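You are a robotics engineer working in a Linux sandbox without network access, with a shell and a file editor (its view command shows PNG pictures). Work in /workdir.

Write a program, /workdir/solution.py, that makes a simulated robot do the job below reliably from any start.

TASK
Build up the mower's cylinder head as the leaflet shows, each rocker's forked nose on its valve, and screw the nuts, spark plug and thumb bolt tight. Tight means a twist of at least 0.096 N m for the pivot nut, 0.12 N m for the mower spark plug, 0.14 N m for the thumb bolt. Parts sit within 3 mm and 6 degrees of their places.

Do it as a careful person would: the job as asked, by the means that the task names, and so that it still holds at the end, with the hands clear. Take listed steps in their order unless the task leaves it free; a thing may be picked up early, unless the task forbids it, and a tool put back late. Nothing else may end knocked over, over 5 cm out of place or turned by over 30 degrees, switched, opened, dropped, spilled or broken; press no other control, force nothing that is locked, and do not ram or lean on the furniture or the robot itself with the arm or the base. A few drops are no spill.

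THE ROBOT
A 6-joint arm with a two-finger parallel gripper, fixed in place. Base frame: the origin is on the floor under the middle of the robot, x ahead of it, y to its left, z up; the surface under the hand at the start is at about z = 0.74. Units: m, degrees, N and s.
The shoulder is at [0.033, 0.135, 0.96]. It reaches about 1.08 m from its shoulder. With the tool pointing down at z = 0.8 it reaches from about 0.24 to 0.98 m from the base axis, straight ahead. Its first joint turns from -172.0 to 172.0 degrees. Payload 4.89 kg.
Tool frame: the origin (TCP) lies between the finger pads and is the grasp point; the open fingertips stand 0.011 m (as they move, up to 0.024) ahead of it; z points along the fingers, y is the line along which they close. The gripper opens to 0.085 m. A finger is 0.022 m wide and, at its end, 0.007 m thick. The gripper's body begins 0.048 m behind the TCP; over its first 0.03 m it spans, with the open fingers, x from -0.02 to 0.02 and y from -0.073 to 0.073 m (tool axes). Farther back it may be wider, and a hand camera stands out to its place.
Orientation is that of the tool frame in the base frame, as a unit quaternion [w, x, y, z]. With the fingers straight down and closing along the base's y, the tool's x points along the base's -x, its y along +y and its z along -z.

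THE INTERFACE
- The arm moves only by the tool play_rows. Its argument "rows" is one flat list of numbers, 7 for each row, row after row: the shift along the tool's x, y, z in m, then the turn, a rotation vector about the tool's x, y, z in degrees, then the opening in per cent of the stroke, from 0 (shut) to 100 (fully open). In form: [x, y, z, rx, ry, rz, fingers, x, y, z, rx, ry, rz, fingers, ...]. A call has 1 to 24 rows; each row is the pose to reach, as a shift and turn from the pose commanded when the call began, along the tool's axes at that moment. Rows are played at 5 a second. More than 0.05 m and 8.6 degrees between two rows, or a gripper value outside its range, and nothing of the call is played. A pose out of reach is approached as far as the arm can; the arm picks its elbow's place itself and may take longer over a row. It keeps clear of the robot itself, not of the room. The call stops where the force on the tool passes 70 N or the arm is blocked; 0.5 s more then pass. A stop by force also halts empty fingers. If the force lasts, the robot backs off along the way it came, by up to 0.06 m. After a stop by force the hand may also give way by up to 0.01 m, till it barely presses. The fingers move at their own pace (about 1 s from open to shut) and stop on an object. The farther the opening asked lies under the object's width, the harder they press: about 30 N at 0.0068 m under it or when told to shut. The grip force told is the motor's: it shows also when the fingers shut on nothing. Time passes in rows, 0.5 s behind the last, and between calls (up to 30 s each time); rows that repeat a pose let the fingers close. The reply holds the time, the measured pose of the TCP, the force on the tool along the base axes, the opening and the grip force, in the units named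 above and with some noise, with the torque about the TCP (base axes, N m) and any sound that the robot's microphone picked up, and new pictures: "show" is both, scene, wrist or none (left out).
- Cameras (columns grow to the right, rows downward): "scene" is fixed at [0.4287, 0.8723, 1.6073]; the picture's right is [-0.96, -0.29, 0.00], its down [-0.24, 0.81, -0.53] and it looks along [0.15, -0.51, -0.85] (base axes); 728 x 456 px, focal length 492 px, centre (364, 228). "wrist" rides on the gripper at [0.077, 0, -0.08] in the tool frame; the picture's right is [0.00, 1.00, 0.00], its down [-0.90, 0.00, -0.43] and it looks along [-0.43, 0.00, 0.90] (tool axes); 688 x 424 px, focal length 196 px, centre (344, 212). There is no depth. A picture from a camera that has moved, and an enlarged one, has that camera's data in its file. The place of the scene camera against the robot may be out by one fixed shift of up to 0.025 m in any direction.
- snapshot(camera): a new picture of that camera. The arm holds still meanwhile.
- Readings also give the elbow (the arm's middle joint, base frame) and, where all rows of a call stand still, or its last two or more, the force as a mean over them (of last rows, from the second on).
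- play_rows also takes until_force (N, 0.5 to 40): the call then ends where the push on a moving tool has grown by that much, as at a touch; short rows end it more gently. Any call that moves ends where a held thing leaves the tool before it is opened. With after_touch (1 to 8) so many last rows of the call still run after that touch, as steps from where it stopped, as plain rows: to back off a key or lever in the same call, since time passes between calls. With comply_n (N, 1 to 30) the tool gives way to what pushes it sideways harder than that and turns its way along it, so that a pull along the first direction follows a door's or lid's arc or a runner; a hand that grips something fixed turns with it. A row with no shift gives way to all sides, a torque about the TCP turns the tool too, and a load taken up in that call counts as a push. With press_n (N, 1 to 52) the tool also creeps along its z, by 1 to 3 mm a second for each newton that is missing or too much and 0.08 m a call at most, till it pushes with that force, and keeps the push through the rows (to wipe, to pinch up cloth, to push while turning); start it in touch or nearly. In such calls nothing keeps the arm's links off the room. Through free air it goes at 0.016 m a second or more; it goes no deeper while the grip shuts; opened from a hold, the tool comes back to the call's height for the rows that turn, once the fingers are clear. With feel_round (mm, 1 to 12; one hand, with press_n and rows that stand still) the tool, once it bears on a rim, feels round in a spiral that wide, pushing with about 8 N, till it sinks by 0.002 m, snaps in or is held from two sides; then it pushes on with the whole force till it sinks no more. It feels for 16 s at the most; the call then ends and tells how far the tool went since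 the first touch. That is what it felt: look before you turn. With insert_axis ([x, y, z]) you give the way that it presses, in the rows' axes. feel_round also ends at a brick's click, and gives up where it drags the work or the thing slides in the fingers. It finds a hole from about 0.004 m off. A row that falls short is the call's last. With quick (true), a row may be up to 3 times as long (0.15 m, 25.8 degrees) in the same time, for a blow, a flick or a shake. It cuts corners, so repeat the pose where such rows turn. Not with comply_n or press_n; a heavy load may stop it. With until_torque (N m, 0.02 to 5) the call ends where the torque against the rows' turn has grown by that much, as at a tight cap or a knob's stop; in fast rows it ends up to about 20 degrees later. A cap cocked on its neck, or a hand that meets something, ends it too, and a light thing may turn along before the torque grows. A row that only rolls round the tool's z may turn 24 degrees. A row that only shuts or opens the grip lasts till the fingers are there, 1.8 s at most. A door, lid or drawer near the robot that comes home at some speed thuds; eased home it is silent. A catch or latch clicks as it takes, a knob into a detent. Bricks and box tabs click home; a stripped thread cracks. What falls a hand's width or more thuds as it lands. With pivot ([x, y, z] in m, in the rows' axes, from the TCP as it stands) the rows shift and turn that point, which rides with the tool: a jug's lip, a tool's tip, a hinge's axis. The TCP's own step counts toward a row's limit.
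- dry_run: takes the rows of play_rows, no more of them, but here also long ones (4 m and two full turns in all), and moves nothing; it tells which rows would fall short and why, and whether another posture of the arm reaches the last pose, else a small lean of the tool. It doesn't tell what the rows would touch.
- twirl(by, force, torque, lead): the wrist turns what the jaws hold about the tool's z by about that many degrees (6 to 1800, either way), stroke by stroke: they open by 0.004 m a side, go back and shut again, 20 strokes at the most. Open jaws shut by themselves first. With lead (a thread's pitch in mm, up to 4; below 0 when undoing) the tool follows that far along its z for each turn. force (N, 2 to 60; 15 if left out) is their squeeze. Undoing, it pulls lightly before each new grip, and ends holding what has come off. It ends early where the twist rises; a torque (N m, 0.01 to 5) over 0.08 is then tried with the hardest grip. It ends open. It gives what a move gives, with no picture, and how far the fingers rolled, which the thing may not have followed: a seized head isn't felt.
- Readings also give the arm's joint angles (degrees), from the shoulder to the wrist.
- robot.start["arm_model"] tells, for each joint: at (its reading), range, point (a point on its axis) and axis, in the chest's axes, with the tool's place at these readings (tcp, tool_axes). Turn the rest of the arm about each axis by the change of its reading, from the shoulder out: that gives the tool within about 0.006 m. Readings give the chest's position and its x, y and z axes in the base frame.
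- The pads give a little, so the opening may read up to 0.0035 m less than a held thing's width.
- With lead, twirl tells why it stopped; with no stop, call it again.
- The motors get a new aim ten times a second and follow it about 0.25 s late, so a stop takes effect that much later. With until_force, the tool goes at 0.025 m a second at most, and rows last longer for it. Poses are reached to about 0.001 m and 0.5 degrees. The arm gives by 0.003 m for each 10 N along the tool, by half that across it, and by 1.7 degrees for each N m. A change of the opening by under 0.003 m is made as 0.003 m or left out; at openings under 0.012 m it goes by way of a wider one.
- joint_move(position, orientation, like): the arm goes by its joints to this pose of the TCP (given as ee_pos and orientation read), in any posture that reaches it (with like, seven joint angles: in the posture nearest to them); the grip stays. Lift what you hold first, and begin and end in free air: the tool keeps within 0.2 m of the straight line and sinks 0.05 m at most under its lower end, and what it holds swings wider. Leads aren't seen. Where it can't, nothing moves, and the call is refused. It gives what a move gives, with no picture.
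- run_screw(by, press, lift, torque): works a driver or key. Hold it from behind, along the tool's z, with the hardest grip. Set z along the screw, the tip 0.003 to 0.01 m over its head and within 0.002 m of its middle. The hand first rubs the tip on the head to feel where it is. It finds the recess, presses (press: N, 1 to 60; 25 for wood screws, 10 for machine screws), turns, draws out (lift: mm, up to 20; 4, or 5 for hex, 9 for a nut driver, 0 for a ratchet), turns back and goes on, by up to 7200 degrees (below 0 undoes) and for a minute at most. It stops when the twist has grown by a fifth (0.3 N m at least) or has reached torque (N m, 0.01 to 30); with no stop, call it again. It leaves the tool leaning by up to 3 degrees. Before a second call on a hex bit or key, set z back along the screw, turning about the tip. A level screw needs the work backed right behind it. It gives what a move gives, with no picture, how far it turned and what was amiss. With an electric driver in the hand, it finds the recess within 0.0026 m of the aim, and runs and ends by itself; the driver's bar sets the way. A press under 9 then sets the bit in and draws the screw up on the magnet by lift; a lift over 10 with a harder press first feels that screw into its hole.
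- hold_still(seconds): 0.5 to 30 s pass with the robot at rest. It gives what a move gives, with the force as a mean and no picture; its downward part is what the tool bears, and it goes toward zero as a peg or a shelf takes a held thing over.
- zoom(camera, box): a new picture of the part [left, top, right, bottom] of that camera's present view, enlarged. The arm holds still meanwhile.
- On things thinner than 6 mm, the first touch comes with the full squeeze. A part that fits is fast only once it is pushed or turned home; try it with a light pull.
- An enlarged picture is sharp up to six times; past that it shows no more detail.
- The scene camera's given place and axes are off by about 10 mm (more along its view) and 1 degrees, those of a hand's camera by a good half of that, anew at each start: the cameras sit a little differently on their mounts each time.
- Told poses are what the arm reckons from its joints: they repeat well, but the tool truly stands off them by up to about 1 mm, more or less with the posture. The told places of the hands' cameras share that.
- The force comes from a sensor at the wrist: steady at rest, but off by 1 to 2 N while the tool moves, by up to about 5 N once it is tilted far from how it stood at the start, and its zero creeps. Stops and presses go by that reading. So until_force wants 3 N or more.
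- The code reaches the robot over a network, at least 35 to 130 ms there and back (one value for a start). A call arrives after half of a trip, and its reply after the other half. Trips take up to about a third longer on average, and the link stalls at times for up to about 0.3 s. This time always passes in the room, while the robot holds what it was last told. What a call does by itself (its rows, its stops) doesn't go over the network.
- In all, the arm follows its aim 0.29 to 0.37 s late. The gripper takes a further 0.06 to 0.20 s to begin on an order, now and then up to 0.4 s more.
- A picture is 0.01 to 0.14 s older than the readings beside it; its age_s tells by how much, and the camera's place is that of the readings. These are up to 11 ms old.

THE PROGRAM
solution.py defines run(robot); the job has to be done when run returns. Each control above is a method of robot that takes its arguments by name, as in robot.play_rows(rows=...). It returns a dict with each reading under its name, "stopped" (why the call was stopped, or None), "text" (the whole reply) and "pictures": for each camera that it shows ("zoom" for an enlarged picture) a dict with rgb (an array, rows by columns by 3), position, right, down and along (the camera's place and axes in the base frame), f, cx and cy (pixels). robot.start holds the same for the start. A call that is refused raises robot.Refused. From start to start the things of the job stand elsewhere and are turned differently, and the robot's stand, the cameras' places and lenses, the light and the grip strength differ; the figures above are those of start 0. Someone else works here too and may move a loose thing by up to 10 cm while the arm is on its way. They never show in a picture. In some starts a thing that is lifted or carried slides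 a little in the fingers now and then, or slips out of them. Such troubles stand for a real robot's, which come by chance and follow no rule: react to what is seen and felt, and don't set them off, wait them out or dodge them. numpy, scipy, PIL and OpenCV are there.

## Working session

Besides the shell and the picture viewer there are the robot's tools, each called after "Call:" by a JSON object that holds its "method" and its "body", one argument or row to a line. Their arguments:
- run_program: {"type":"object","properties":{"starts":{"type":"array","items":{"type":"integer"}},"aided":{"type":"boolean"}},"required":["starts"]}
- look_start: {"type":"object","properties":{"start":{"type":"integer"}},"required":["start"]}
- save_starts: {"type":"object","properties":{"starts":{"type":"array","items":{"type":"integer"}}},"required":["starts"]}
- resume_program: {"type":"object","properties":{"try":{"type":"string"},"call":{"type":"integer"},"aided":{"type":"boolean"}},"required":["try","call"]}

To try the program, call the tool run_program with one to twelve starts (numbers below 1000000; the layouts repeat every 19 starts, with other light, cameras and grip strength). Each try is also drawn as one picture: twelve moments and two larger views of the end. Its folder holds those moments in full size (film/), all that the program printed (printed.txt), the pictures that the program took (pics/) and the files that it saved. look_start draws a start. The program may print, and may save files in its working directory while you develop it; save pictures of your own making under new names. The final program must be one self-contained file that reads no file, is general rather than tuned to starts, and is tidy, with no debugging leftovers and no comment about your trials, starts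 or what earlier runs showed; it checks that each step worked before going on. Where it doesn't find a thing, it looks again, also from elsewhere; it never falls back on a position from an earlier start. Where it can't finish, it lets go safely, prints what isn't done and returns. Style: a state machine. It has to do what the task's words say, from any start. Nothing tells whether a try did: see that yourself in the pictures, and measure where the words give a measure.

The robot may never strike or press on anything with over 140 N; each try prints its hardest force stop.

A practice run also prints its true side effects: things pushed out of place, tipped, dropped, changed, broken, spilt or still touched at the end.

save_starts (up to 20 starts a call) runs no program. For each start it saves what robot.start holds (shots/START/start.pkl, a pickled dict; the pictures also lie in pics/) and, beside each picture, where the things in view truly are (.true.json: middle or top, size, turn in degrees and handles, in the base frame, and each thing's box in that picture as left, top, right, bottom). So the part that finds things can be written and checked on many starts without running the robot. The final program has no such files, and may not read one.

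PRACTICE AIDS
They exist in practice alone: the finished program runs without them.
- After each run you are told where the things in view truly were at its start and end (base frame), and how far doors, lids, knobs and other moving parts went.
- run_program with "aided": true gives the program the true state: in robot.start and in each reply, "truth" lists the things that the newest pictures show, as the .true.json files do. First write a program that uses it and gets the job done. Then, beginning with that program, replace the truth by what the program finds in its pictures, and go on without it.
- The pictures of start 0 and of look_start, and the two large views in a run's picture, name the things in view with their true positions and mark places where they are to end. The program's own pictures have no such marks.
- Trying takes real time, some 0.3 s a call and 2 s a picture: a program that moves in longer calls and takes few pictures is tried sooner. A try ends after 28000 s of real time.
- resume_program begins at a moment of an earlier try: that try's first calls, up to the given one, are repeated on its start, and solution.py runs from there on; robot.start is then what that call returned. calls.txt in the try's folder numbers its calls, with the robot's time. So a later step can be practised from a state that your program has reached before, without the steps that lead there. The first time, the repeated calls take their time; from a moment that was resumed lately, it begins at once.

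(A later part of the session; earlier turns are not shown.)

```bash
cd /workdir && cat src/g_cell.py
```

```text
# ---------------------------------------------------------------- moving and looking among known things

class Thing:
    def __init__(self, shape, pose, kind=None, is_stored=False):
        self.shape, self.pose, self.kind, self.is_stored = shape, pose, kind, is_stored

    @property
    def middle(self):
        return apply(self.pose, self.shape.middle)

    def distances(self, points, paddings=0.0):
        """The distance to each of the padded points, told up to FAR."""
        local, out = apply(inverse(self.pose), points), np.full(len(points), np.inf)
        near = np.maximum(self.shape.low - local, local - self.shape.high).max(1) < paddings + FAR
        out[near] = self.shape.distance(local[near])
        return np.minimum(out - paddings, FAR)

    def clearance(self, points, paddings=0.0):
        return self.distances(points, paddings).min()


FAR = 12.0
CRUISING_Z = 70.0
GAZE = unit(np.array([-0.31, 0.0, 0.95]))
LEANS = [(0, 0), (-15, 0), (15, 0), (-30, 0), (40, 0), (0, 20), (0, -20), (-10, 35), (-10, -35)]


def pointing(yaw, lean=0.0, side=0.0):
    """The hand pointing down; a lean above zero lifts the camera."""
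    return turn('z', yaw) @ DOWNWARD @ turn('y', lean) @ turn('x', side)


class Cell:
    """The arm together with what is known to stand around it."""

    def __init__(self, robot):
        self.arm = Arm(robot)
        self.board, self.head = Thing(BOARD, np.eye(4)), Thing(HEAD, HEAD_ON_BOARD)
        self.neighbours = neighbours_shape([NEAREST_FOOT] * len(STRIPS))
        self.loose, self.seated, self.tried = [], [], []
        self.held = None

    def things(self, without=None):
        seated = [Thing(kind.shape, self.head.pose @ seat, kind) for kind, seat in self.seated]
        return [t for t in [self.board, self.head] + self.loose + seated if t is not without]

    def obstacles(self, without=None):
        room = [Thing(shape, self.board.pose) for shape in (TABLE, self.neighbours)] + [Thing(STAND, inverse(self.arm.frame))]
        return room + self.things(without)

    def has_room(self, thing, slack, without=None):
        """Whether a thing could lie so: not buried, not a known one, and within some slack clear of all others."""
        others = self.obstacles(without)
        middle, above = room_at(np.array([thing.middle, thing.middle + 12 * UP]), others)
        is_buried = thing.kind not in (GASKET, COVER) and middle < (5 - slack if above > 0 else 0)
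        is_known = any(t.kind is thing.kind and norm(t.middle - thing.middle) < 6 for t in others)
        return not (is_buried or is_known) and room_at(apply(thing.pose, thing.shape.points), others).min() > -slack

    def body(self, T, opening, margin):
        """Padded points on the hand and the wrist; None where the pose is not within reach by a margin."""
        q = self.arm.joints(T, margin)
        if q is None:
            return None
        elbow, wrist1, wrist2, _ = self.arm.frames(q)
        _, points, paddings = hand_shape(round(opening))
        forearm = np.linspace(elbow[:3, 3], wrist1[:3, 3], 10)
        if norm(apply(T, [(85, 0, -95), (0, 0, -90), (0, 0, -20)])[:, None] - forearm).min() < 86 + 3 * margin:
            return None
        links = [*forearm[4:], apply(wrist1, (0, 134, 0)), wrist2[:3, 3], apply(T, (0, 0, -185))]
        return np.vstack([apply(T, points), links]), np.r_[paddings, [60.0] * 8, 48.0]

    def clearance(self, T, opening, obstacles, load=None, margin=3.0):
        """How near the hand, and a load in it, come to the obstacles."""
        body = self.body(T, opening, margin)
        if body is None:
            return -np.inf
        points, paddings = body
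        if load is not None:
            points = np.vstack([points, apply(T @ load.pose, load.shape.points)])
            paddings = np.r_[paddings, np.zeros(len(load.shape.points))]
        least = FAR
        for thing in obstacles:
            least = min(least, thing.clearance(points, paddings))
            if least < -3:
                break
        return least

    def lowest(self, T):
        """The height of the lowest point of the hand and of what it holds."""
        z = apply(T, hand_shape(round(self.arm.opening))[1])[:, 2].min()
        return z if self.held is None else min(z, apply(T @ self.held.pose, self.held.shape.corners)[:, 2].min())

    def raised(self, T, height):
        """T lifted so that nothing hangs below a height, and drawn in where that is out of reach."""
        lifted = at(z=max(0.0, height - self.lowest(T))) @ T
        outward = unit(((self.arm.frame @ T)[:3, 3] * (1, 1, 0)) @ self.arm.frame[:3, :3])
        options = [at(*(-way * outward)) @ lifted for way in (0, 15, 30, 60, 90, -30, -60)]
        return next((option for option in options if self.arm.joints(option) is not None), T)

    def swing(self, start, goal):
        """Poses on the way through joint space, the start left out."""
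        q0, q1 = self.arm.joints(start, 0), self.arm.joints(goal, 0)
        if q0 is None or q1 is None:
            return between(start, goal)
        for n in itertools.count(max(1, int(np.abs(q1 - q0).max() / 8))):
            poses = [start] + [self.arm.frames(q0 + (q1 - q0) * k / n)[3] for k in range(1, n)] + [goal]
            if all(len(between(a, b, 46, 8.2)) == 1 for a, b in zip(poses, poses[1:])):
                return poses[1:]

    def ways(self, goal):
        """Ever higher ways to a pose: each as it comes, and with the hand upright while it swings round."""
        for height in CRUISING_Z + np.array([0, 40, 80, 120, 170, 230, 300]):
            up, over = self.raised(self.arm.aim, height), self.raised(goal, height)
            upright = [self.raised(placed(tipping(T[:3, 2], -UP) @ T, T[:3, 3]), height) for T in (up, over)]
            for stops in ([up, over], [up, *upright, over]):
                way = [T for a, b in zip(stops, stops[1:]) for T in self.swing(a, b)]
                if min(self.lowest(T) for T in way) > CRUISING_Z - 15:
                    yield between(self.arm.aim, up) + way + between(over, goal)

    def travel(self, goal):
        """Go to a pose over everything that stands in the way."""
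        arm, obstacles = self.arm, self.obstacles()

        def room(T):
            return self.clearance(T, arm.opening, obstacles, self.held, 0)

        def is_clear(T, spare):
            return room(T) >= min(spare, *(least - 1 + 0.005 * spare * norm(T[:3, 3] - end[:3, 3]) for end, least in ends))

        ends = [(T, max(-4.0, room(T))) for T in (arm.aim, goal)]
        for spare, options in ((FAR - 2, {}), (2.0, {'until_force': 12})):
            for way in self.ways(goal):
                if all(is_clear(T, spare) for a, b in zip([arm.aim] + way, way) for T in between(a, b, 16, 5)):
                    if not arm.play(way + [goal] * 2, **options):
                        raise Trouble('the arm was stopped on its way')
                    return
        raise Trouble('no free way for the arm')

    def spread(self, opening):
        """Open or close the empty fingers; higher up, if they would sweep into something here."""
        arm, obstacles = self.arm, self.obstacles()
        widths = np.linspace(arm.opening, opening, 5)
        places = [arm.aim] + [self.raised(arm.aim, height) for height in CRUISING_Z + np.array([0, 40, 80, 120])]
        place = next((T for T in places if all(self.clearance(T, w, obstacles, margin=0) > 5 for w in widths)), places[-1])
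        if place is not arm.aim:
            self.travel(place)
        arm.grip(opening)

    def view(self, point=None, radius=np.inf, without=None):
        """A picture from where the hand stands, enlarged to a ball about a point."""
        arm = self.arm
        zoom = 1.0 if point is None else min(6.0, 1.05 * norm(point - (arm.pose @ arm.mount)[:3, 3]) / radius)
        picture, pose = arm.picture(point, zoom)
        screens = [(hand_shape(round(arm.width))[0], arm.pose, 0.8)]
        screens += [(t.shape, t.pose, 0.3) for t in self.things(without)]
        return View(picture, pose, screens)

    def viewpoint(self, point, targets, distance, earlier, without, liked):
        """A hand pose that shows the target points well, from another side than the earlier views."""
        arm, options = self.arm, []
        now, screens, obstacles = arm.joints(arm.aim, 0), self.things(without), self.obstacles()
        for yaw, (lean, side), scale in itertools.product(range(0, 360, 30), LEANS, (1, 1.35)):
            R = pointing(yaw, lean, side)
            eye = point - scale * distance * R[:3, :3] @ GAZE
            T = placed(R, eye - (R @ arm.mount)[:3, 3])
            q = arm.joints(T)
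            if q is not None:
                apart = min([angle(eye - point, v.eye - point) for v in earlier], default=90)
                cost = max(0, 36 - apart) / 8 + abs(side) / 50 + 4 * (scale - 1)
                if liked is not None:
                    cost += norm(to_vector(inverse(liked) @ R)[3:]) / 25
                else:
                    cost += abs(angle(eye - point, UP) - 27) / 25 + (0 if now is None else np.abs(q - now).max() / 120)
                options.append((cost, T, eye))
        best = (np.inf, None)
        for cost, T, eye in sorted(options, key=lambda option: option[0]):
            if cost < best[0]:
                hidden = np.any([t.shape.hides(apply(inverse(t.pose), targets), apply(inverse(t.pose), eye))
                                 for t in screens], axis=0)
                cost += 6 * hidden.mean()
                if cost < best[0] and self.clearance(T, arm.opening, obstacles, self.held) >= FAR - 1:
                    best = cost, T
        if best[1] is None:
            raise Trouble('no place to look from')
        return best[1]

    def look(self, point, radius, distance, earlier=(), without=None, targets=None, liked=None):
        """Go to a good place and take a picture of a ball about a point."""
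        targets = point[None] if targets is None else targets
        self.travel(self.viewpoint(point, targets, distance, earlier, without, liked))
        return self.view(point, radius, without)
```

```bash
cd /workdir && python3 mkfinal.py && cp solution.py dev/final_v3.py && sed -n 1,30p solution.py && diff <(cat dev/final_v2.py) solution.py | head -150
```

```text
unused: []
long lines: []
2141 lines
"""Builds up the mower's cylinder head: gasket, push rods, rockers, pivot nuts, spark plug, cover, thumb bolt.

Models of the parts are fitted to the edges in the hand camera's pictures.  A state machine (Job) takes
each part, measures how it sits in the fingers, lowers it onto its seat, screws it tight where it has a
thread, and looks at the result from two sides before it goes on to the next.
"""
import collections
import copy
import functools
import itertools

import cv2
import numpy as np
from scipy.optimize import least_squares
from scipy.spatial import ConvexHull
from scipy.spatial.transform import Rotation


# ---------------------------------------------------------------- poses (4 x 4, mm, degrees)

def at(x=0.0, y=0.0, z=0.0):
    T = np.eye(4)
    T[:3, 3] = x, y, z
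    return T


def turn(axis, degrees):
    i, j = {'x': (1, 2), 'y': (2, 0), 'z': (0, 1)}[axis]
    c, s = np.cos(np.radians(degrees)), np.sin(np.radians(degrees))
    T = np.eye(4)
694,695c694,697
<     [Pinch((0, 0, 5.1), X, 17.9, (3.6, 2)), Pinch((0, 3.7, 6.6), Y, 58.3, (3.5, 2, 0.5), 4),
<      Pinch((0, 23, 6.6), X, 13.3, (3, 1), 7, (8,)), Pinch((0, -21, 6.6), X, 10.5, (3, 1), 8)],
---
>     [Pinch((0, 0, 5.1), X, 17.9, (3.6, 2)), Pinch((0, 3.7, 6.6), Y, 58.3, (3.5, 2), 4),
>      Pinch((0, 23, 6.6), X, 13.3, (3, 1), 7, (8,)), Pinch((0, -21, 6.6), X, 10.5, (3, 1), 8),
>      Pinch((0, 0, 5.1), UP, 10.2, (4, 0, -3), 5, (8,)), Pinch((0, 27, 4.8), UP, 9.6, (3, 0, -2), 6, (4, 9)),
>      Pinch((0, -21, 8.1), UP, 8.9, (2.5, 0.5), 7, (4, 8)), Pinch((0, 3.7, 6.6), Y, 58.3, (0.5,), 11)],
1259a1262,1271
>     def spread(self, opening):
>         """Open or close the empty fingers; higher up, if they would sweep into something here."""
>         arm, obstacles = self.arm, self.obstacles()
>         widths = np.linspace(arm.opening, opening, 5)
>         places = [arm.aim] + [self.raised(arm.aim, height) for height in CRUISING_Z + np.array([0, 40, 80, 120])]
>         place = next((T for T in places if all(self.clearance(T, w, obstacles, margin=0) > 5 for w in widths)), places[-1])
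>         if place is not arm.aim:
>             self.travel(place)
>         arm.grip(opening)
> 
1654c1666
<         self.arm.grip(FULL_OPENING)
---
>         cell.spread(FULL_OPENING)
1719a1732,1735
> 
>         def has_enough(least):
>             return sum(score > least for score, _ in found) >= wanted
> 
1721c1737
<             if sum(entry[0] > 0.54 for entry in found) >= wanted:
---
>             if has_enough(0.54):
1726,1727c1742,1749
<                 if score > LIKELY and (len(views) == 1 or cell.has_room(thing, 7 + 9 * (kind is GASKET))):
<                     found.append((score - 0.1 * (len(views) == 1), thing, views))
---
>                 is_new = all(score > other_score or norm(thing.middle - other.middle) > 12 for other_score, other in found)
>                 is_one_sided = angle(views[0].eye - thing.middle, views[-1].eye - thing.middle) < 15
>                 if score <= LIKELY or has_enough(score) or not is_new:
>                     continue
>                 if is_one_sided:
>                     score = self.second_look(thing, views) - self.doubt(thing)
>                 if score > LIKELY and cell.has_room(thing, 7 + 9 * (kind is GASKET)):
>                     found.append((score, thing))
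1730c1752
<                 if sum(entry[0] > 0.66 for entry in found) >= wanted:
---
>                 if has_enough(0.66):
1732,1735c1754
<         for score, thing, views in sorted(found, key=lambda entry: -entry[0])[:wanted]:
<             if len(views) == 1 or angle(*[v.eye - thing.middle for v in views]) < 15:
<                 views = views + [cell.look(thing.middle, kind.shape.radius + 35, 260, views)]
<                 score, thing.pose = recognise(kind, apply(thing.pose, kind.anchor), views, 16)
---
>         for score, thing in sorted(found, key=lambda entry: -entry[0])[:wanted]:
1737a1757,1766
>     def second_look(self, thing, views):
>         """Look at a find from another side, mend its pose and tell its score."""
>         kind = thing.kind
>         try:
>             views = views + [self.cell.look(thing.middle, kind.shape.radius + 35, 260, views)]
>         except Trouble:
>             return 0.0
>         score, thing.pose = recognise(kind, apply(thing.pose, kind.anchor), views, 16)
>         return score
> 
1766c1795
<             self.arm.grip(FULL_OPENING)
---
>             cell.spread(FULL_OPENING)
1816c1845
<         arm.grip(self.plan.opening)
---
>         cell.spread(self.plan.opening)
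2013c2042
<             arm.grip(width + 14)
---
>             cell.spread(width + 14)
```

Call:
{"method": "run_program", "body": {
  "starts": [312,313,314,315,316,317,318,319,320,321,322,323],
  "aided": false
}}

```text
start 312: the program ran to its end; ended at 1775 s after 684 calls; force stops 0; side effects: none; picture: runs/025_start312/film.png
truly, at the start (base frame, m): cover gasket middle [0.827, 0.55, 0.762], turned -90.0 degrees; push rod middle [0.704, 0.135, 0.799], turned -90.0 degrees; rocker arm middle [0.708, 0.424, 0.758], turned -72.0 degrees; push rod middle [0.704, 0.089, 0.799], turned -90.0 degrees; rocker arm middle [0.68, 0.615, 0.758], turned 126.0 degrees; valve cover middle [0.834, -0.017, 0.784], turned -7.0 degrees; pivot nut middle [0.692, 0.33, 0.758], turned -121.0 degrees; pivot nut middle [0.781, 0.659, 0.758], turned -76.0 degrees; mower spark plug middle [0.702, 0.035, 0.806], turned -90.0 degrees; thumb bolt middle [0.699, 0.212, 0.762], turned -63.0 degrees
truly, at the end (base frame, m): cover gasket middle [0.827, 0.319, 0.837], turned -90.0 degrees; valve cover middle [0.827, 0.32, 0.87], turned 90.0 degrees; mower spark plug middle [0.827, 0.232, 0.855], turned -28.0 degrees; thumb bolt middle [0.827, 0.32, 0.882], turned 69.0 degrees; mower cylinder head middle [0.827, 0.292, 0.815], turned -90.0 degrees; engine board middle [0.792, 0.3, 0.761], turned -90.0 degrees; engine leaflet middle [1.055, 0.267, 0.873], turned -87.0 degrees
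done: gasket
done: push rod
done: push rod
done: rocker
insert: the arm was stopped on its way
done: rocker
done: nut
pick: the nut slipped out
insert: the arm was stopped on its way
done: nut
done: spark plug
locate: the cover is not where it was
done: cover
done: thumb bolt

start 313: the program ran to its end; ended at 1328 s after 498 calls; force stops 0; side effects: none; picture: runs/025_start313/film.png
truly, at the start (base frame, m): cover gasket middle [0.627, 0.55, 0.762], turned -90.0 degrees; push rod middle [0.504, 0.135, 0.799], turned -90.0 degrees; rocker arm middle [0.62, 0.656, 0.758], turned -103.0 degrees; push rod middle [0.504, 0.089, 0.799], turned -90.0 degrees; rocker arm middle [0.522, 0.477, 0.758], turned -65.0 degrees; valve cover middle [0.633, 0.091, 0.784], turned -122.0 degrees; pivot nut middle [0.492, 0.36, 0.758], turned -166.0 degrees; pivot nut middle [0.505, 0.656, 0.758], turned 103.0 degrees; mower spark plug middle [0.502, 0.035, 0.806], turned -90.0 degrees; thumb bolt middle [0.47, 0.25, 0.755], turned 116.0 degrees
truly, at the end (base frame, m): cover gasket middle [0.628, 0.32, 0.837], turned -90.0 degrees; valve cover middle [0.627, 0.32, 0.87], turned -90.0 degrees; mower spark plug middle [0.627, 0.232, 0.855], turned -164.0 degrees; thumb bolt middle [0.627, 0.32, 0.882], turned -113.0 degrees; mower cylinder head middle [0.627, 0.292, 0.815], turned -90.0 degrees; engine leaflet middle [0.872, 0.281, 0.873], turned -84.0 degrees; engine board middle [0.592, 0.3, 0.761], turned -90.0 degrees
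done: gasket
done: push rod
done: push rod
done: rocker
done: rocker
done: nut
locate: the nut is not where it was
done: nut
done: spark plug
done: cover
done: thumb bolt

start 314: the program ran to its end; ended at 1437 s after 502 calls; force stops 0; side effects: none; picture: runs/025_start314/film.png
truly, at the start (base frame, m): cover gasket middle [0.677, 0.45, 0.762], turned -90.0 degrees; push rod middle [0.554, 0.035, 0.799], turned -90.0 degrees; rocker arm middle [0.52, 0.248, 0.758], turned 170.0 degrees; push rod middle [0.554, -0.011, 0.799], turned -90.0 degrees; rocker arm middle [0.509, 0.562, 0.758], turned 162.0 degrees; valve cover middle [0.723, -0.097, 0.784], turned 122.0 degrees; pivot nut middle [0.574, 0.246, 0.758], turned 177.0 degrees; pivot nut middle [0.497, 0.335, 0.746], turned 97.0 degrees; mower spark plug middle [0.552, -0.065, 0.806], turned -90.0 degrees; thumb bolt middle [0.519, -0.141, 0.76], turned -174.0 degrees
truly, at the end (base frame, m): cover gasket middle [0.677, 0.22, 0.837], turned 90.0 degrees; valve cover middle [0.677, 0.22, 0.87], turned 90.0 degrees; mower spark plug middle [0.677, 0.132, 0.855], turned 0.0 degrees; thumb bolt middle [0.677, 0.22, 0.882], turned 66.0 degrees; mower cylinder head middle [0.677, 0.193, 0.815], turned -90.0 degrees; engine board middle [0.642, 0.2, 0.761], turned -90.0 degrees; engine leaflet middle [0.937, 0.264, 0.873], turned -80.0 degrees
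done: gasket
done: push rod
done: push rod
done: rocker
done: rocker
done: nut
done: nut
done: spark plug
done: cover
done: thumb bolt

start 315: the program ran to its end; ended at 1328 s after 493 calls; force stops 0; side effects: none; picture: runs/025_start315/film.png
truly, at the start (base frame, m): cover gasket middle [0.777, 0.55, 0.762], turned -90.0 degrees; push rod middle [0.654, 0.135, 0.799], turned -90.0 degrees; rocker arm middle [0.612, 0.641, 0.758], turned -97.0 degrees; push rod middle [0.654, 0.089, 0.799], turned -90.0 degrees; rocker arm middle [0.595, 0.315, 0.752], turned -91.0 degrees; valve cover middle [0.757, -0.017, 0.784], turned -8.0 degrees; pivot nut middle [0.636, 0.391, 0.758], turned 135.0 degrees; pivot nut middle [0.615, 0.275, 0.758], turned 125.0 degrees; mower spark plug middle [0.652, 0.035, 0.806], turned -90.0 degrees; thumb bolt middle [0.652, 0.194, 0.762], turned -77.0 degrees
truly, at the end (base frame, m): cover gasket middle [0.777, 0.32, 0.837], turned -90.0 degrees; valve cover middle [0.777, 0.32, 0.87], turned 90.0 degrees; mower spark plug middle [0.777, 0.232, 0.855], turned 60.0 degrees; thumb bolt middle [0.777, 0.32, 0.882], turned 69.0 degrees; mower cylinder head middle [0.777, 0.292, 0.815], turned -90.0 degrees; engine leaflet middle [1.03, 0.289, 0.873], turned -92.0 degrees; engine board middle [0.742, 0.3, 0.761], turned -90.0 degrees
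done: gasket
done: push rod
done: push rod
done: rocker
pick: the fingers met something 3 mm too early
done: rocker
done: nut
done: nut
done: spark plug
done: cover
done: thumb bolt

start 316: the program ran to its end; ended at 1661 s after 646 calls; force stops 0; side effects: none; picture: runs/025_start316/film.png
truly, at the start (base frame, m): cover gasket middle [0.677, 0.5, 0.762], turned -90.0 degrees; push rod middle [0.554, 0.085, 0.799], turned -90.0 degrees; rocker arm middle [0.558, 0.536, 0.758], turned -85.0 degrees; push rod middle [0.554, 0.039, 0.799], turned -90.0 degrees; rocker arm middle [0.543, 0.454, 0.758], turned -178.0 degrees; valve cover middle [0.729, -0.045, 0.784], turned -100.0 degrees; pivot nut middle [0.5, 0.454, 0.748], turned 9.0 degrees; pivot nut middle [0.678, 0.575, 0.758], turned 53.0 degrees; mower spark plug middle [0.552, -0.015, 0.806], turned -90.0 degrees; thumb bolt middle [0.481, -0.153, 0.749], turned -176.0 degrees; mower cylinder head middle [0.677, 0.242, 0.815], turned -90.0 degrees; engine board middle [0.642, 0.25, 0.761], turned -90.0 degrees
truly, at the end (base frame, m): cover gasket middle [0.677, 0.27, 0.837], turned -90.0 degrees; valve cover middle [0.677, 0.27, 0.87], turned -90.0 degrees; mower spark plug middle [0.677, 0.182, 0.855], turned 60.0 degrees; thumb bolt middle [0.677, 0.27, 0.882], turned 99.0 degrees; mower cylinder head middle [0.677, 0.242, 0.815], turned -90.0 degrees; engine board middle [0.642, 0.25, 0.761], turned -90.0 degrees; engine leaflet middle [0.949, 0.222, 0.873], turned -87.0 degrees
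done: gasket
done: push rod
done: push rod
pick: the rocker slipped out
pick: the fingers did not close on the rocker
done: rocker
done: rocker
done: nut
done: nut
done: spark plug
insert: the arm was stopped on its way
done: cover
done: thumb bolt

start 317: the program ran to its end; ended at 1560 s after 585 calls; force stops 0; side effects: none; picture: runs/025_start317/film.png
truly, at the start (base frame, m): cover gasket middle [0.727, 0.45, 0.762], turned -90.0 degrees; push rod middle [0.604, 0.035, 0.799], turned -90.0 degrees; rocker arm middle [0.646, 0.536, 0.758], turned 58.0 degrees; push rod middle [0.604, -0.011, 0.799], turned -90.0 degrees; rocker arm middle [0.733, 0.56, 0.758], turned -130.0 degrees; valve cover middle [0.71, -0.022, 0.784], turned 52.0 degrees; pivot nut middle [0.806, 0.339, 0.758], turned 167.0 degrees; pivot nut middle [0.537, 0.569, 0.748], turned 84.0 degrees; mower spark plug middle [0.602, -0.065, 0.806], turned -90.0 degrees; thumb bolt middle [0.646, -0.165, 0.755], turned 35.0 degrees; mower cylinder head middle [0.727, 0.192, 0.815], turned -90.0 degrees; engine board middle [0.692, 0.2, 0.761], turned -90.0 degrees
truly, at the end (base frame, m): cover gasket middle [0.728, 0.22, 0.837], turned 90.0 degrees; valve cover middle [0.727, 0.22, 0.87], turned -90.0 degrees; mower spark plug middle [0.727, 0.132, 0.855], turned 94.0 degrees; thumb bolt middle [0.727, 0.22, 0.882], turned 57.0 degrees; mower cylinder head middle [0.727, 0.192, 0.815], turned -90.0 degrees; engine leaflet middle [0.955, 0.112, 0.873], turned -91.0 degrees; engine board middle [0.692, 0.2, 0.761], turned -90.0 degrees
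done: gasket
done: push rod
done: push rod
done: rocker
locate: the rocker is not where it was
done: rocker
done: nut
done: nut
done: spark plug
done: cover
pick: the thumb bolt slipped out
done: thumb bolt

start 318: the program ran to its end; ended at 1219 s after 703 calls; force stops 0; side effects: none; picture: runs/025_start318/film.png
truly, at the start (base frame, m): cover gasket middle [0.827, 0.55, 0.762], turned -90.0 degrees; push rod middle [0.704, 0.135, 0.799], turned -90.0 degrees; rocker arm middle [0.677, 0.62, 0.758], turned 111.0 degrees; push rod middle [0.704, 0.089, 0.799], turned -90.0 degrees; rocker arm middle [0.723, 0.474, 0.758], turned 166.0 degrees; valve cover middle [0.851, -0.031, 0.784], turned 179.0 degrees; pivot nut middle [0.678, 0.382, 0.758], turned 91.0 degrees; pivot nut middle [0.869, 0.442, 0.758], turned 54.0 degrees; mower spark plug middle [0.702, 0.035, 0.806], turned -90.0 degrees; thumb bolt middle [0.669, -0.034, 0.762], turned -80.0 degrees
truly, at the end (base frame, m): cover gasket middle [0.827, 0.32, 0.837], turned -90.0 degrees; rocker arm middle [0.701, 0.28, 0.757], turned 89.0 degrees; push rod middle [0.803, 0.294, 0.817], turned -89.0 degrees; valve cover middle [0.851, -0.031, 0.784], turned 179.0 degrees; pivot nut middle [0.678, 0.382, 0.758], turned 92.0 degrees; pivot nut middle [0.869, 0.442, 0.758], turned 54.0 degrees; mower spark plug middle [0.702, 0.035, 0.806], turned -90.0 degrees; thumb bolt middle [0.671, -0.034, 0.761], turned -17.0 degrees; mower cylinder head middle [0.827, 0.293, 0.815], turned -90.0 degrees; engine board middle [0.792, 0.3, 0.761], turned -90.0 degrees; engine leaflet middle [1.084, 0.387, 0.873], turned -83.0 degrees
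done: gasket
done: push rod
done: push rod
done: rocker
insert: the arm was stopped on its way
set_down: the arm was stopped on its way
pick: the rocker slipped out
not done: rocker
not done: nut
not done: nut
not done: spark plug
not done: cover
not done: thumb bolt

start 319: the program ran to its end; ended at 1390 s after 533 calls; force stops 0; side effects: none; picture: runs/025_start319/film.png
truly, at the start (base frame, m): cover gasket middle [0.727, 0.6, 0.762], turned -90.0 degrees; push rod middle [0.604, 0.185, 0.799], turned -90.0 degrees; rocker arm middle [0.75, 0.701, 0.758], turned 147.0 degrees; push rod middle [0.604, 0.139, 0.799], turned -90.0 degrees; rocker arm middle [0.583, 0.635, 0.758], turned -174.0 degrees; valve cover middle [0.758, 0.123, 0.784], turned -167.0 degrees; pivot nut middle [0.543, 0.484, 0.748], turned -164.0 degrees; pivot nut middle [0.68, 0.707, 0.758], turned 166.0 degrees; mower spark plug middle [0.602, 0.085, 0.806], turned -90.0 degrees; thumb bolt middle [0.757, -0.008, 0.755], turned 179.0 degrees
truly, at the end (base frame, m): cover gasket middle [0.727, 0.369, 0.837], turned -90.0 degrees; valve cover middle [0.726, 0.37, 0.87], turned 90.0 degrees; mower spark plug middle [0.727, 0.282, 0.855], turned 75.0 degrees; thumb bolt middle [0.727, 0.37, 0.882], turned 162.0 degrees; mower cylinder head middle [0.727, 0.342, 0.815], turned -90.0 degrees; engine board middle [0.692, 0.35, 0.761], turned -90.0 degrees; engine leaflet middle [1.001, 0.342, 0.873], turned -81.0 degrees
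done: gasket
done: push rod
done: push rod
done: rocker
done: rocker
done: nut
done: nut
done: spark plug
done: cover
done: thumb bolt

start 320: the program ran to its end; ended at 1352 s after 505 calls; force stops 0; side effects: none; picture: runs/025_start320/film.png
truly, at the start (base frame, m): cover gasket middle [0.727, 0.55, 0.762], turned -90.0 degrees; push rod middle [0.604, 0.135, 0.799], turned -90.0 degrees; rocker arm middle [0.771, 0.436, 0.758], turned -121.0 degrees; push rod middle [0.604, 0.089, 0.799], turned -90.0 degrees; rocker arm middle [0.597, 0.414, 0.758], turned -8.0 degrees; valve cover middle [0.749, -0.01, 0.784], turned -93.0 degrees; pivot nut middle [0.601, 0.627, 0.758], turned 70.0 degrees; pivot nut middle [0.538, 0.595, 0.748], turned -10.0 degrees; mower spark plug middle [0.602, 0.035, 0.806], turned -90.0 degrees; thumb bolt middle [0.558, 0.246, 0.755], turned 150.0 degrees
truly, at the end (base frame, m): cover gasket middle [0.727, 0.32, 0.837], turned -90.0 degrees; valve cover middle [0.726, 0.32, 0.87], turned 90.0 degrees; mower spark plug middle [0.727, 0.232, 0.855], turned 48.0 degrees; thumb bolt middle [0.727, 0.32, 0.882], turned 73.0 degrees; mower cylinder head middle [0.727, 0.293, 0.815], turned -90.0 degrees; engine leaflet middle [0.975, 0.289, 0.873], turned -83.0 degrees; engine board middle [0.692, 0.3, 0.761], turned -90.0 degrees
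done: gasket
done: push rod
done: push rod
done: rocker
done: rocker
done: nut
done: nut
done: spark plug
done: cover
done: thumb bolt

start 321: the program ran to its end; ended at 1407 s after 507 calls; force stops 0; side effects: none; picture: runs/025_start321/film.png
truly, at the start (base frame, m): cover gasket middle [0.727, 0.55, 0.762], turned -90.0 degrees; push rod middle [0.604, 0.135, 0.799], turned -90.0 degrees; rocker arm middle [0.605, 0.362, 0.758], turned 60.0 degrees; push rod middle [0.604, 0.089, 0.799], turned -90.0 degrees; rocker arm middle [0.557, 0.535, 0.758], turned -163.0 degrees; valve cover middle [0.694, 0.099, 0.784], turned 179.0 degrees; pivot nut middle [0.647, 0.652, 0.758], turned -32.0 degrees; pivot nut middle [0.778, 0.439, 0.758], turned -137.0 degrees; mower spark plug middle [0.602, 0.035, 0.806], turned -90.0 degrees; thumb bolt middle [0.787, 0.144, 0.762], turned 106.0 degrees
truly, at the end (base frame, m): cover gasket middle [0.727, 0.319, 0.837], turned -90.0 degrees; valve cover middle [0.727, 0.32, 0.87], turned -90.0 degrees; mower spark plug middle [0.727, 0.232, 0.855], turned 60.0 degrees; thumb bolt middle [0.727, 0.32, 0.882], turned 28.0 degrees; mower cylinder head middle [0.727, 0.292, 0.815], turned -90.0 degrees; engine board middle [0.692, 0.3, 0.761], turned -90.0 degrees; engine leaflet middle [0.976, 0.296, 0.873], turned -85.0 degrees
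insert: the arm was stopped on its way
done: gasket
done: push rod
done: push rod
done: rocker
done: rocker
done: nut
done: nut
done: spark plug
done: cover
done: thumb bolt

start 322: the program ran to its end; ended at 4098 s after 1644 calls; force stops 0; side effects: mh nut0 on the floor; picture: runs/025_start322/film.png
truly, at the start (base frame, m): cover gasket middle [0.677, 0.55, 0.762], turned -90.0 degrees; push rod middle [0.554, 0.135, 0.799], turned -90.0 degrees; rocker arm middle [0.6, 0.663, 0.758], turned 81.0 degrees; push rod middle [0.554, 0.089, 0.799], turned -90.0 degrees; rocker arm middle [0.524, 0.626, 0.758], turned -15.0 degrees; valve cover middle [0.745, -0.021, 0.784], turned 84.0 degrees; pivot nut middle [0.495, 0.518, 0.748], turned -90.0 degrees; pivot nut middle [0.682, 0.649, 0.758], turned 46.0 degrees; mower spark plug middle [0.552, 0.035, 0.806], turned -90.0 degrees; thumb bolt middle [0.567, 0.188, 0.762], turned -16.0 degrees; mower cylinder head middle [0.677, 0.292, 0.815], turned -90.0 degrees; engine board middle [0.642, 0.3, 0.761], turned -90.0 degrees
truly, at the end (base frame, m): cover gasket middle [0.677, 0.32, 0.837], turned -90.0 degrees; push rod middle [0.653, 0.346, 0.817], turned -90.0 degrees; rocker arm middle [0.677, 0.294, 0.864], turned -90.0 degrees; push rod middle [0.653, 0.295, 0.817], turned -90.0 degrees; rocker arm middle [0.678, 0.346, 0.864], turned -90.0 degrees; valve cover middle [0.745, -0.021, 0.784], turned 84.0 degrees; pivot nut middle [0.674, 0.346, 0.874], turned -38.0 degrees; mower spark plug middle [0.552, 0.035, 0.806], turned -90.0 degrees; thumb bolt middle [0.568, 0.191, 0.761], turned 47.0 degrees; mower cylinder head middle [0.677, 0.293, 0.815], turned -90.0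 degrees; engine board middle [0.642, 0.3, 0.761], turned -90.0 degrees; engine leaflet middle [0.914, 0.414, 0.873], turned -92.0 degrees
done: gasket
done: push rod
done: push rod
pick: the rocker slipped out
done: rocker
insert: the arm was stopped on its way
insert: the arm was stopped on its way
done: rocker
set_down: the arm was stopped on its way
locate: the nut is not where it was
locate: the nut is not where it was
locate: the nut is not where it was
locate: the nut is not where it was
locate: the nut is not where it was
locate: the nut is not where it was
locate: the nut is not where it was
locate: the nut is not where it was
locate: the nut is not where it was
done: nut
locate: the nut is not where it was
locate: the nut is not where it was
locate: the nut is not where it was
locate: the nut is not where it was
locate: the nut is not where it was
locate: the nut is not where it was
locate: the nut is not where it was
locate: the nut is not where it was
locate: the nut is not where it was
locate: the nut is not where it was
locate: the nut is not where it was
locate: the nut is not where it was
not done: nut
not done: spark plug
not done: cover
not done: thumb bolt

start 323: the program ran to its end; ended at 865 s after 420 calls; force stops 0; side effects: none; picture: runs/025_start323/film.png
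truly, at the start (base frame, m): cover gasket middle [0.677, 0.6, 0.762], turned -90.0 degrees; push rod middle [0.554, 0.185, 0.799], turned -90.0 degrees; rocker arm middle [0.613, 0.696, 0.758], turned -14.0 degrees; push rod middle [0.554, 0.139, 0.799], turned -90.0 degrees; rocker arm middle [0.512, 0.339, 0.758], turned 90.0 degrees; valve cover middle [0.638, 0.07, 0.784], turned -174.0 degrees; pivot nut middle [0.537, 0.474, 0.758], turned -68.0 degrees; pivot nut middle [0.79, 0.387, 0.748], turned -6.0 degrees; mower spark plug middle [0.552, 0.085, 0.806], turned -90.0 degrees; thumb bolt middle [0.509, 0.191, 0.755], turned 129.0 degrees
truly, at the end (base frame, m): cover gasket middle [0.677, 0.6, 0.762], turned -90.0 degrees; push rod middle [0.554, 0.185, 0.799], turned -90.0 degrees; rocker arm middle [0.613, 0.696, 0.758], turned -14.0 degrees; push rod middle [0.554, 0.139, 0.799], turned -90.0 degrees; rocker arm middle [0.512, 0.339, 0.758], turned 90.0 degrees; valve cover middle [0.638, 0.07, 0.784], turned -174.0 degrees; pivot nut middle [0.537, 0.474, 0.758], turned -68.0 degrees; pivot nut middle [0.79, 0.387, 0.748], turned -6.0 degrees; mower spark plug middle [0.552, 0.085, 0.806], turned -90.0 degrees; thumb bolt middle [0.509, 0.191, 0.755], turned 129.0 degrees; mower cylinder head middle [0.677, 0.342, 0.815], turned -90.0 degrees; engine board middle [0.642, 0.35, 0.761], turned -90.0 degrees; engine leaflet middle [0.951, 0.342, 0.873], turned -99.0 degrees
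find_bench: the views of the head disagree
find_bench: the views of the head disagree
find_bench: the views of the head disagree
find_bench: the views of the head disagree
find_bench: the views of the head disagree
find_bench: the views of the head disagree
find_bench: the views of the head disagree
find_bench: the views of the head disagree
find_bench: the views of the head disagree
find_bench: the views of the head disagree
find_bench: the views of the head disagree
find_bench: the views of the head disagree
find_bench: the views of the head disagree
find_bench: the views of the head disagree
find_bench: the views of the head disagree
find_bench: the views of the head disagree
find_bench: the views of the head disagree
find_bench: the views of the head disagree
find_bench: the views of the head disagree
find_bench: the views of the head disagree
find_bench: the views of the head disagree
find_bench: the views of the head disagree
find_bench: the views of the head disagree
find_bench: the views of the head disagree
find_bench: the views of the head disagree
find_bench: the views of the head disagree
find_bench: the views of the head disagree
find_bench: the views of the head disagree
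find_bench: the views of the head disagree
find_bench: the views of the head disagree
not done: gasket
not done: push rod
not done: push rod
not done: rocker
not done: rocker
not done: nut
not done: nut
not done: spark plug
not done: cover
not done: thumb bolt
```

```bash
cd /workdir; ls runs/025_start323 runs/025_start323/pics | head -40; head -40 runs/025_start323/calls.txt | cut -c1-160; cat /tmp/sheet.py; grep -n "def calibrate" -A32 src/*.py
```

```text
runs/025_start323:
calls.txt
film
film.png
pics
printed.txt
solution.py

runs/025_start323/pics:
000_scene.json
000_scene.png
000_wrist.json
000_wrist.png
001_scene.json
001_scene.png
004_zoom.json
004_zoom.png
006_zoom.json
006_zoom.png
009_zoom.json
009_zoom.png
011_zoom.json
011_zoom.png
014_zoom.json
014_zoom.png
016_zoom.json
016_zoom.png
017_scene.json
017_scene.png
019_zoom.json
019_zoom.png
023_zoom.json
023_zoom.png
026_zoom.json
026_zoom.png
028_zoom.json
028_zoom.png
031_zoom.json
031_zoom.png
033_zoom.json
1 0.1 s snapshot
2 5.5 s play_rows
3 5.6 s zoom
4 8.3 s play_rows
5 8.4 s zoom
6 12.5 s play_rows
7 12.5 s zoom
8 16.6 s play_rows
9 16.7 s zoom
10 20.8 s play_rows
11 20.9 s zoom
12 24.9 s play_rows
13 25.0 s zoom
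14 25.3 s snapshot
15 29.8 s play_rows
16 29.9 s zoom
17 34.9 s play_rows
18 36.9 s play_rows
19 37.0 s zoom
20 41.1 s play_rows
21 41.2 s zoom
22 45.3 s play_rows
23 45.4 s zoom
24 49.5 s play_rows
25 49.6 s zoom
26 53.7 s play_rows
27 53.8 s zoom
28 54.0 s snapshot
29 58.7 s play_rows
30 58.8 s zoom
31 63.8 s play_rows
32 65.8 s play_rows
33 65.9 s zoom
34 70.1 s play_rows
35 70.1 s zoom
36 74.3 s play_rows
37 74.3 s zoom
38 78.5 s play_rows
39 78.5 s zoom
40 82.7 s play_rows
import sys,glob,json,cv2,numpy as np,os
d,a,b,fmin=sys.argv[1],int(sys.argv[2]),int(sys.argv[3]),float(sys.argv[4])
fs=sorted(glob.glob(f'/workdir/runs/{d}/pics/*.png'),key=lambda f:int(os.path.basename(f).split('_')[0]))
ims=[]
for f in fs:
    n=int(os.path.basename(f).split('_')[0]); j=json.load(open(f[:-4]+'.json'))
    ff=j.get('f',j.get('focal',0))
    if a<=n<=b and ff>fmin:
        im=cv2.resize(cv2.imread(f),(215,132),interpolation=cv2.INTER_AREA); cv2.putText(im,str(n),(2,12),0,.45,(0,255,255),1); ims.append(im)
print(len(ims)); C=7
ims=ims[:63]; ims+=[0*ims[0]]*(-len(ims)%C)
cv2.imwrite('/workdir/v/a.png',np.vstack([np.hstack(ims[i:i+C]) for i in range(0,len(ims),C)]))
src/c_vision.py:207:def calibrate(views, heads, expected):
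src/c_vision.py-208-    """The error of the camera's mount and the head's pose that agree best with the head as each view saw it."""
src/c_vision.py-209-    points = HEAD.points[::25]
src/c_vision.py-210-    seen = [v.project(apply(T, points)) for v, T in zip(views, heads)]
src/c_vision.py-211-
src/c_vision.py-212-    def misses(x):
src/c_vision.py-213-        H, out = expected @ from_vector(x[6:]), [x * (0.1, 0.1, 0.1, 1, 1, 1, 0.01, 0.01, 2, 10, 10, 0.1)]
src/c_vision.py-214-        for v, pixels in zip(views, seen):
src/c_vision.py-215-            p = apply(inverse(v.pose @ from_vector(x[:6])) @ H, points)
src/c_vision.py-216-            out.append((p[:, :2] - (pixels - v.centre) / v.f * p[:, 2:]).ravel())
src/c_vision.py-217-        return np.concatenate(out)
src/c_vision.py-218-
src/c_vision.py-219-    result = least_squares(misses, np.zeros(12))
src/c_vision.py-220-    return np.sqrt(np.mean(result.fun[12:] ** 2)), from_vector(result.x[:6]), expected @ from_vector(result.x[6:])
```

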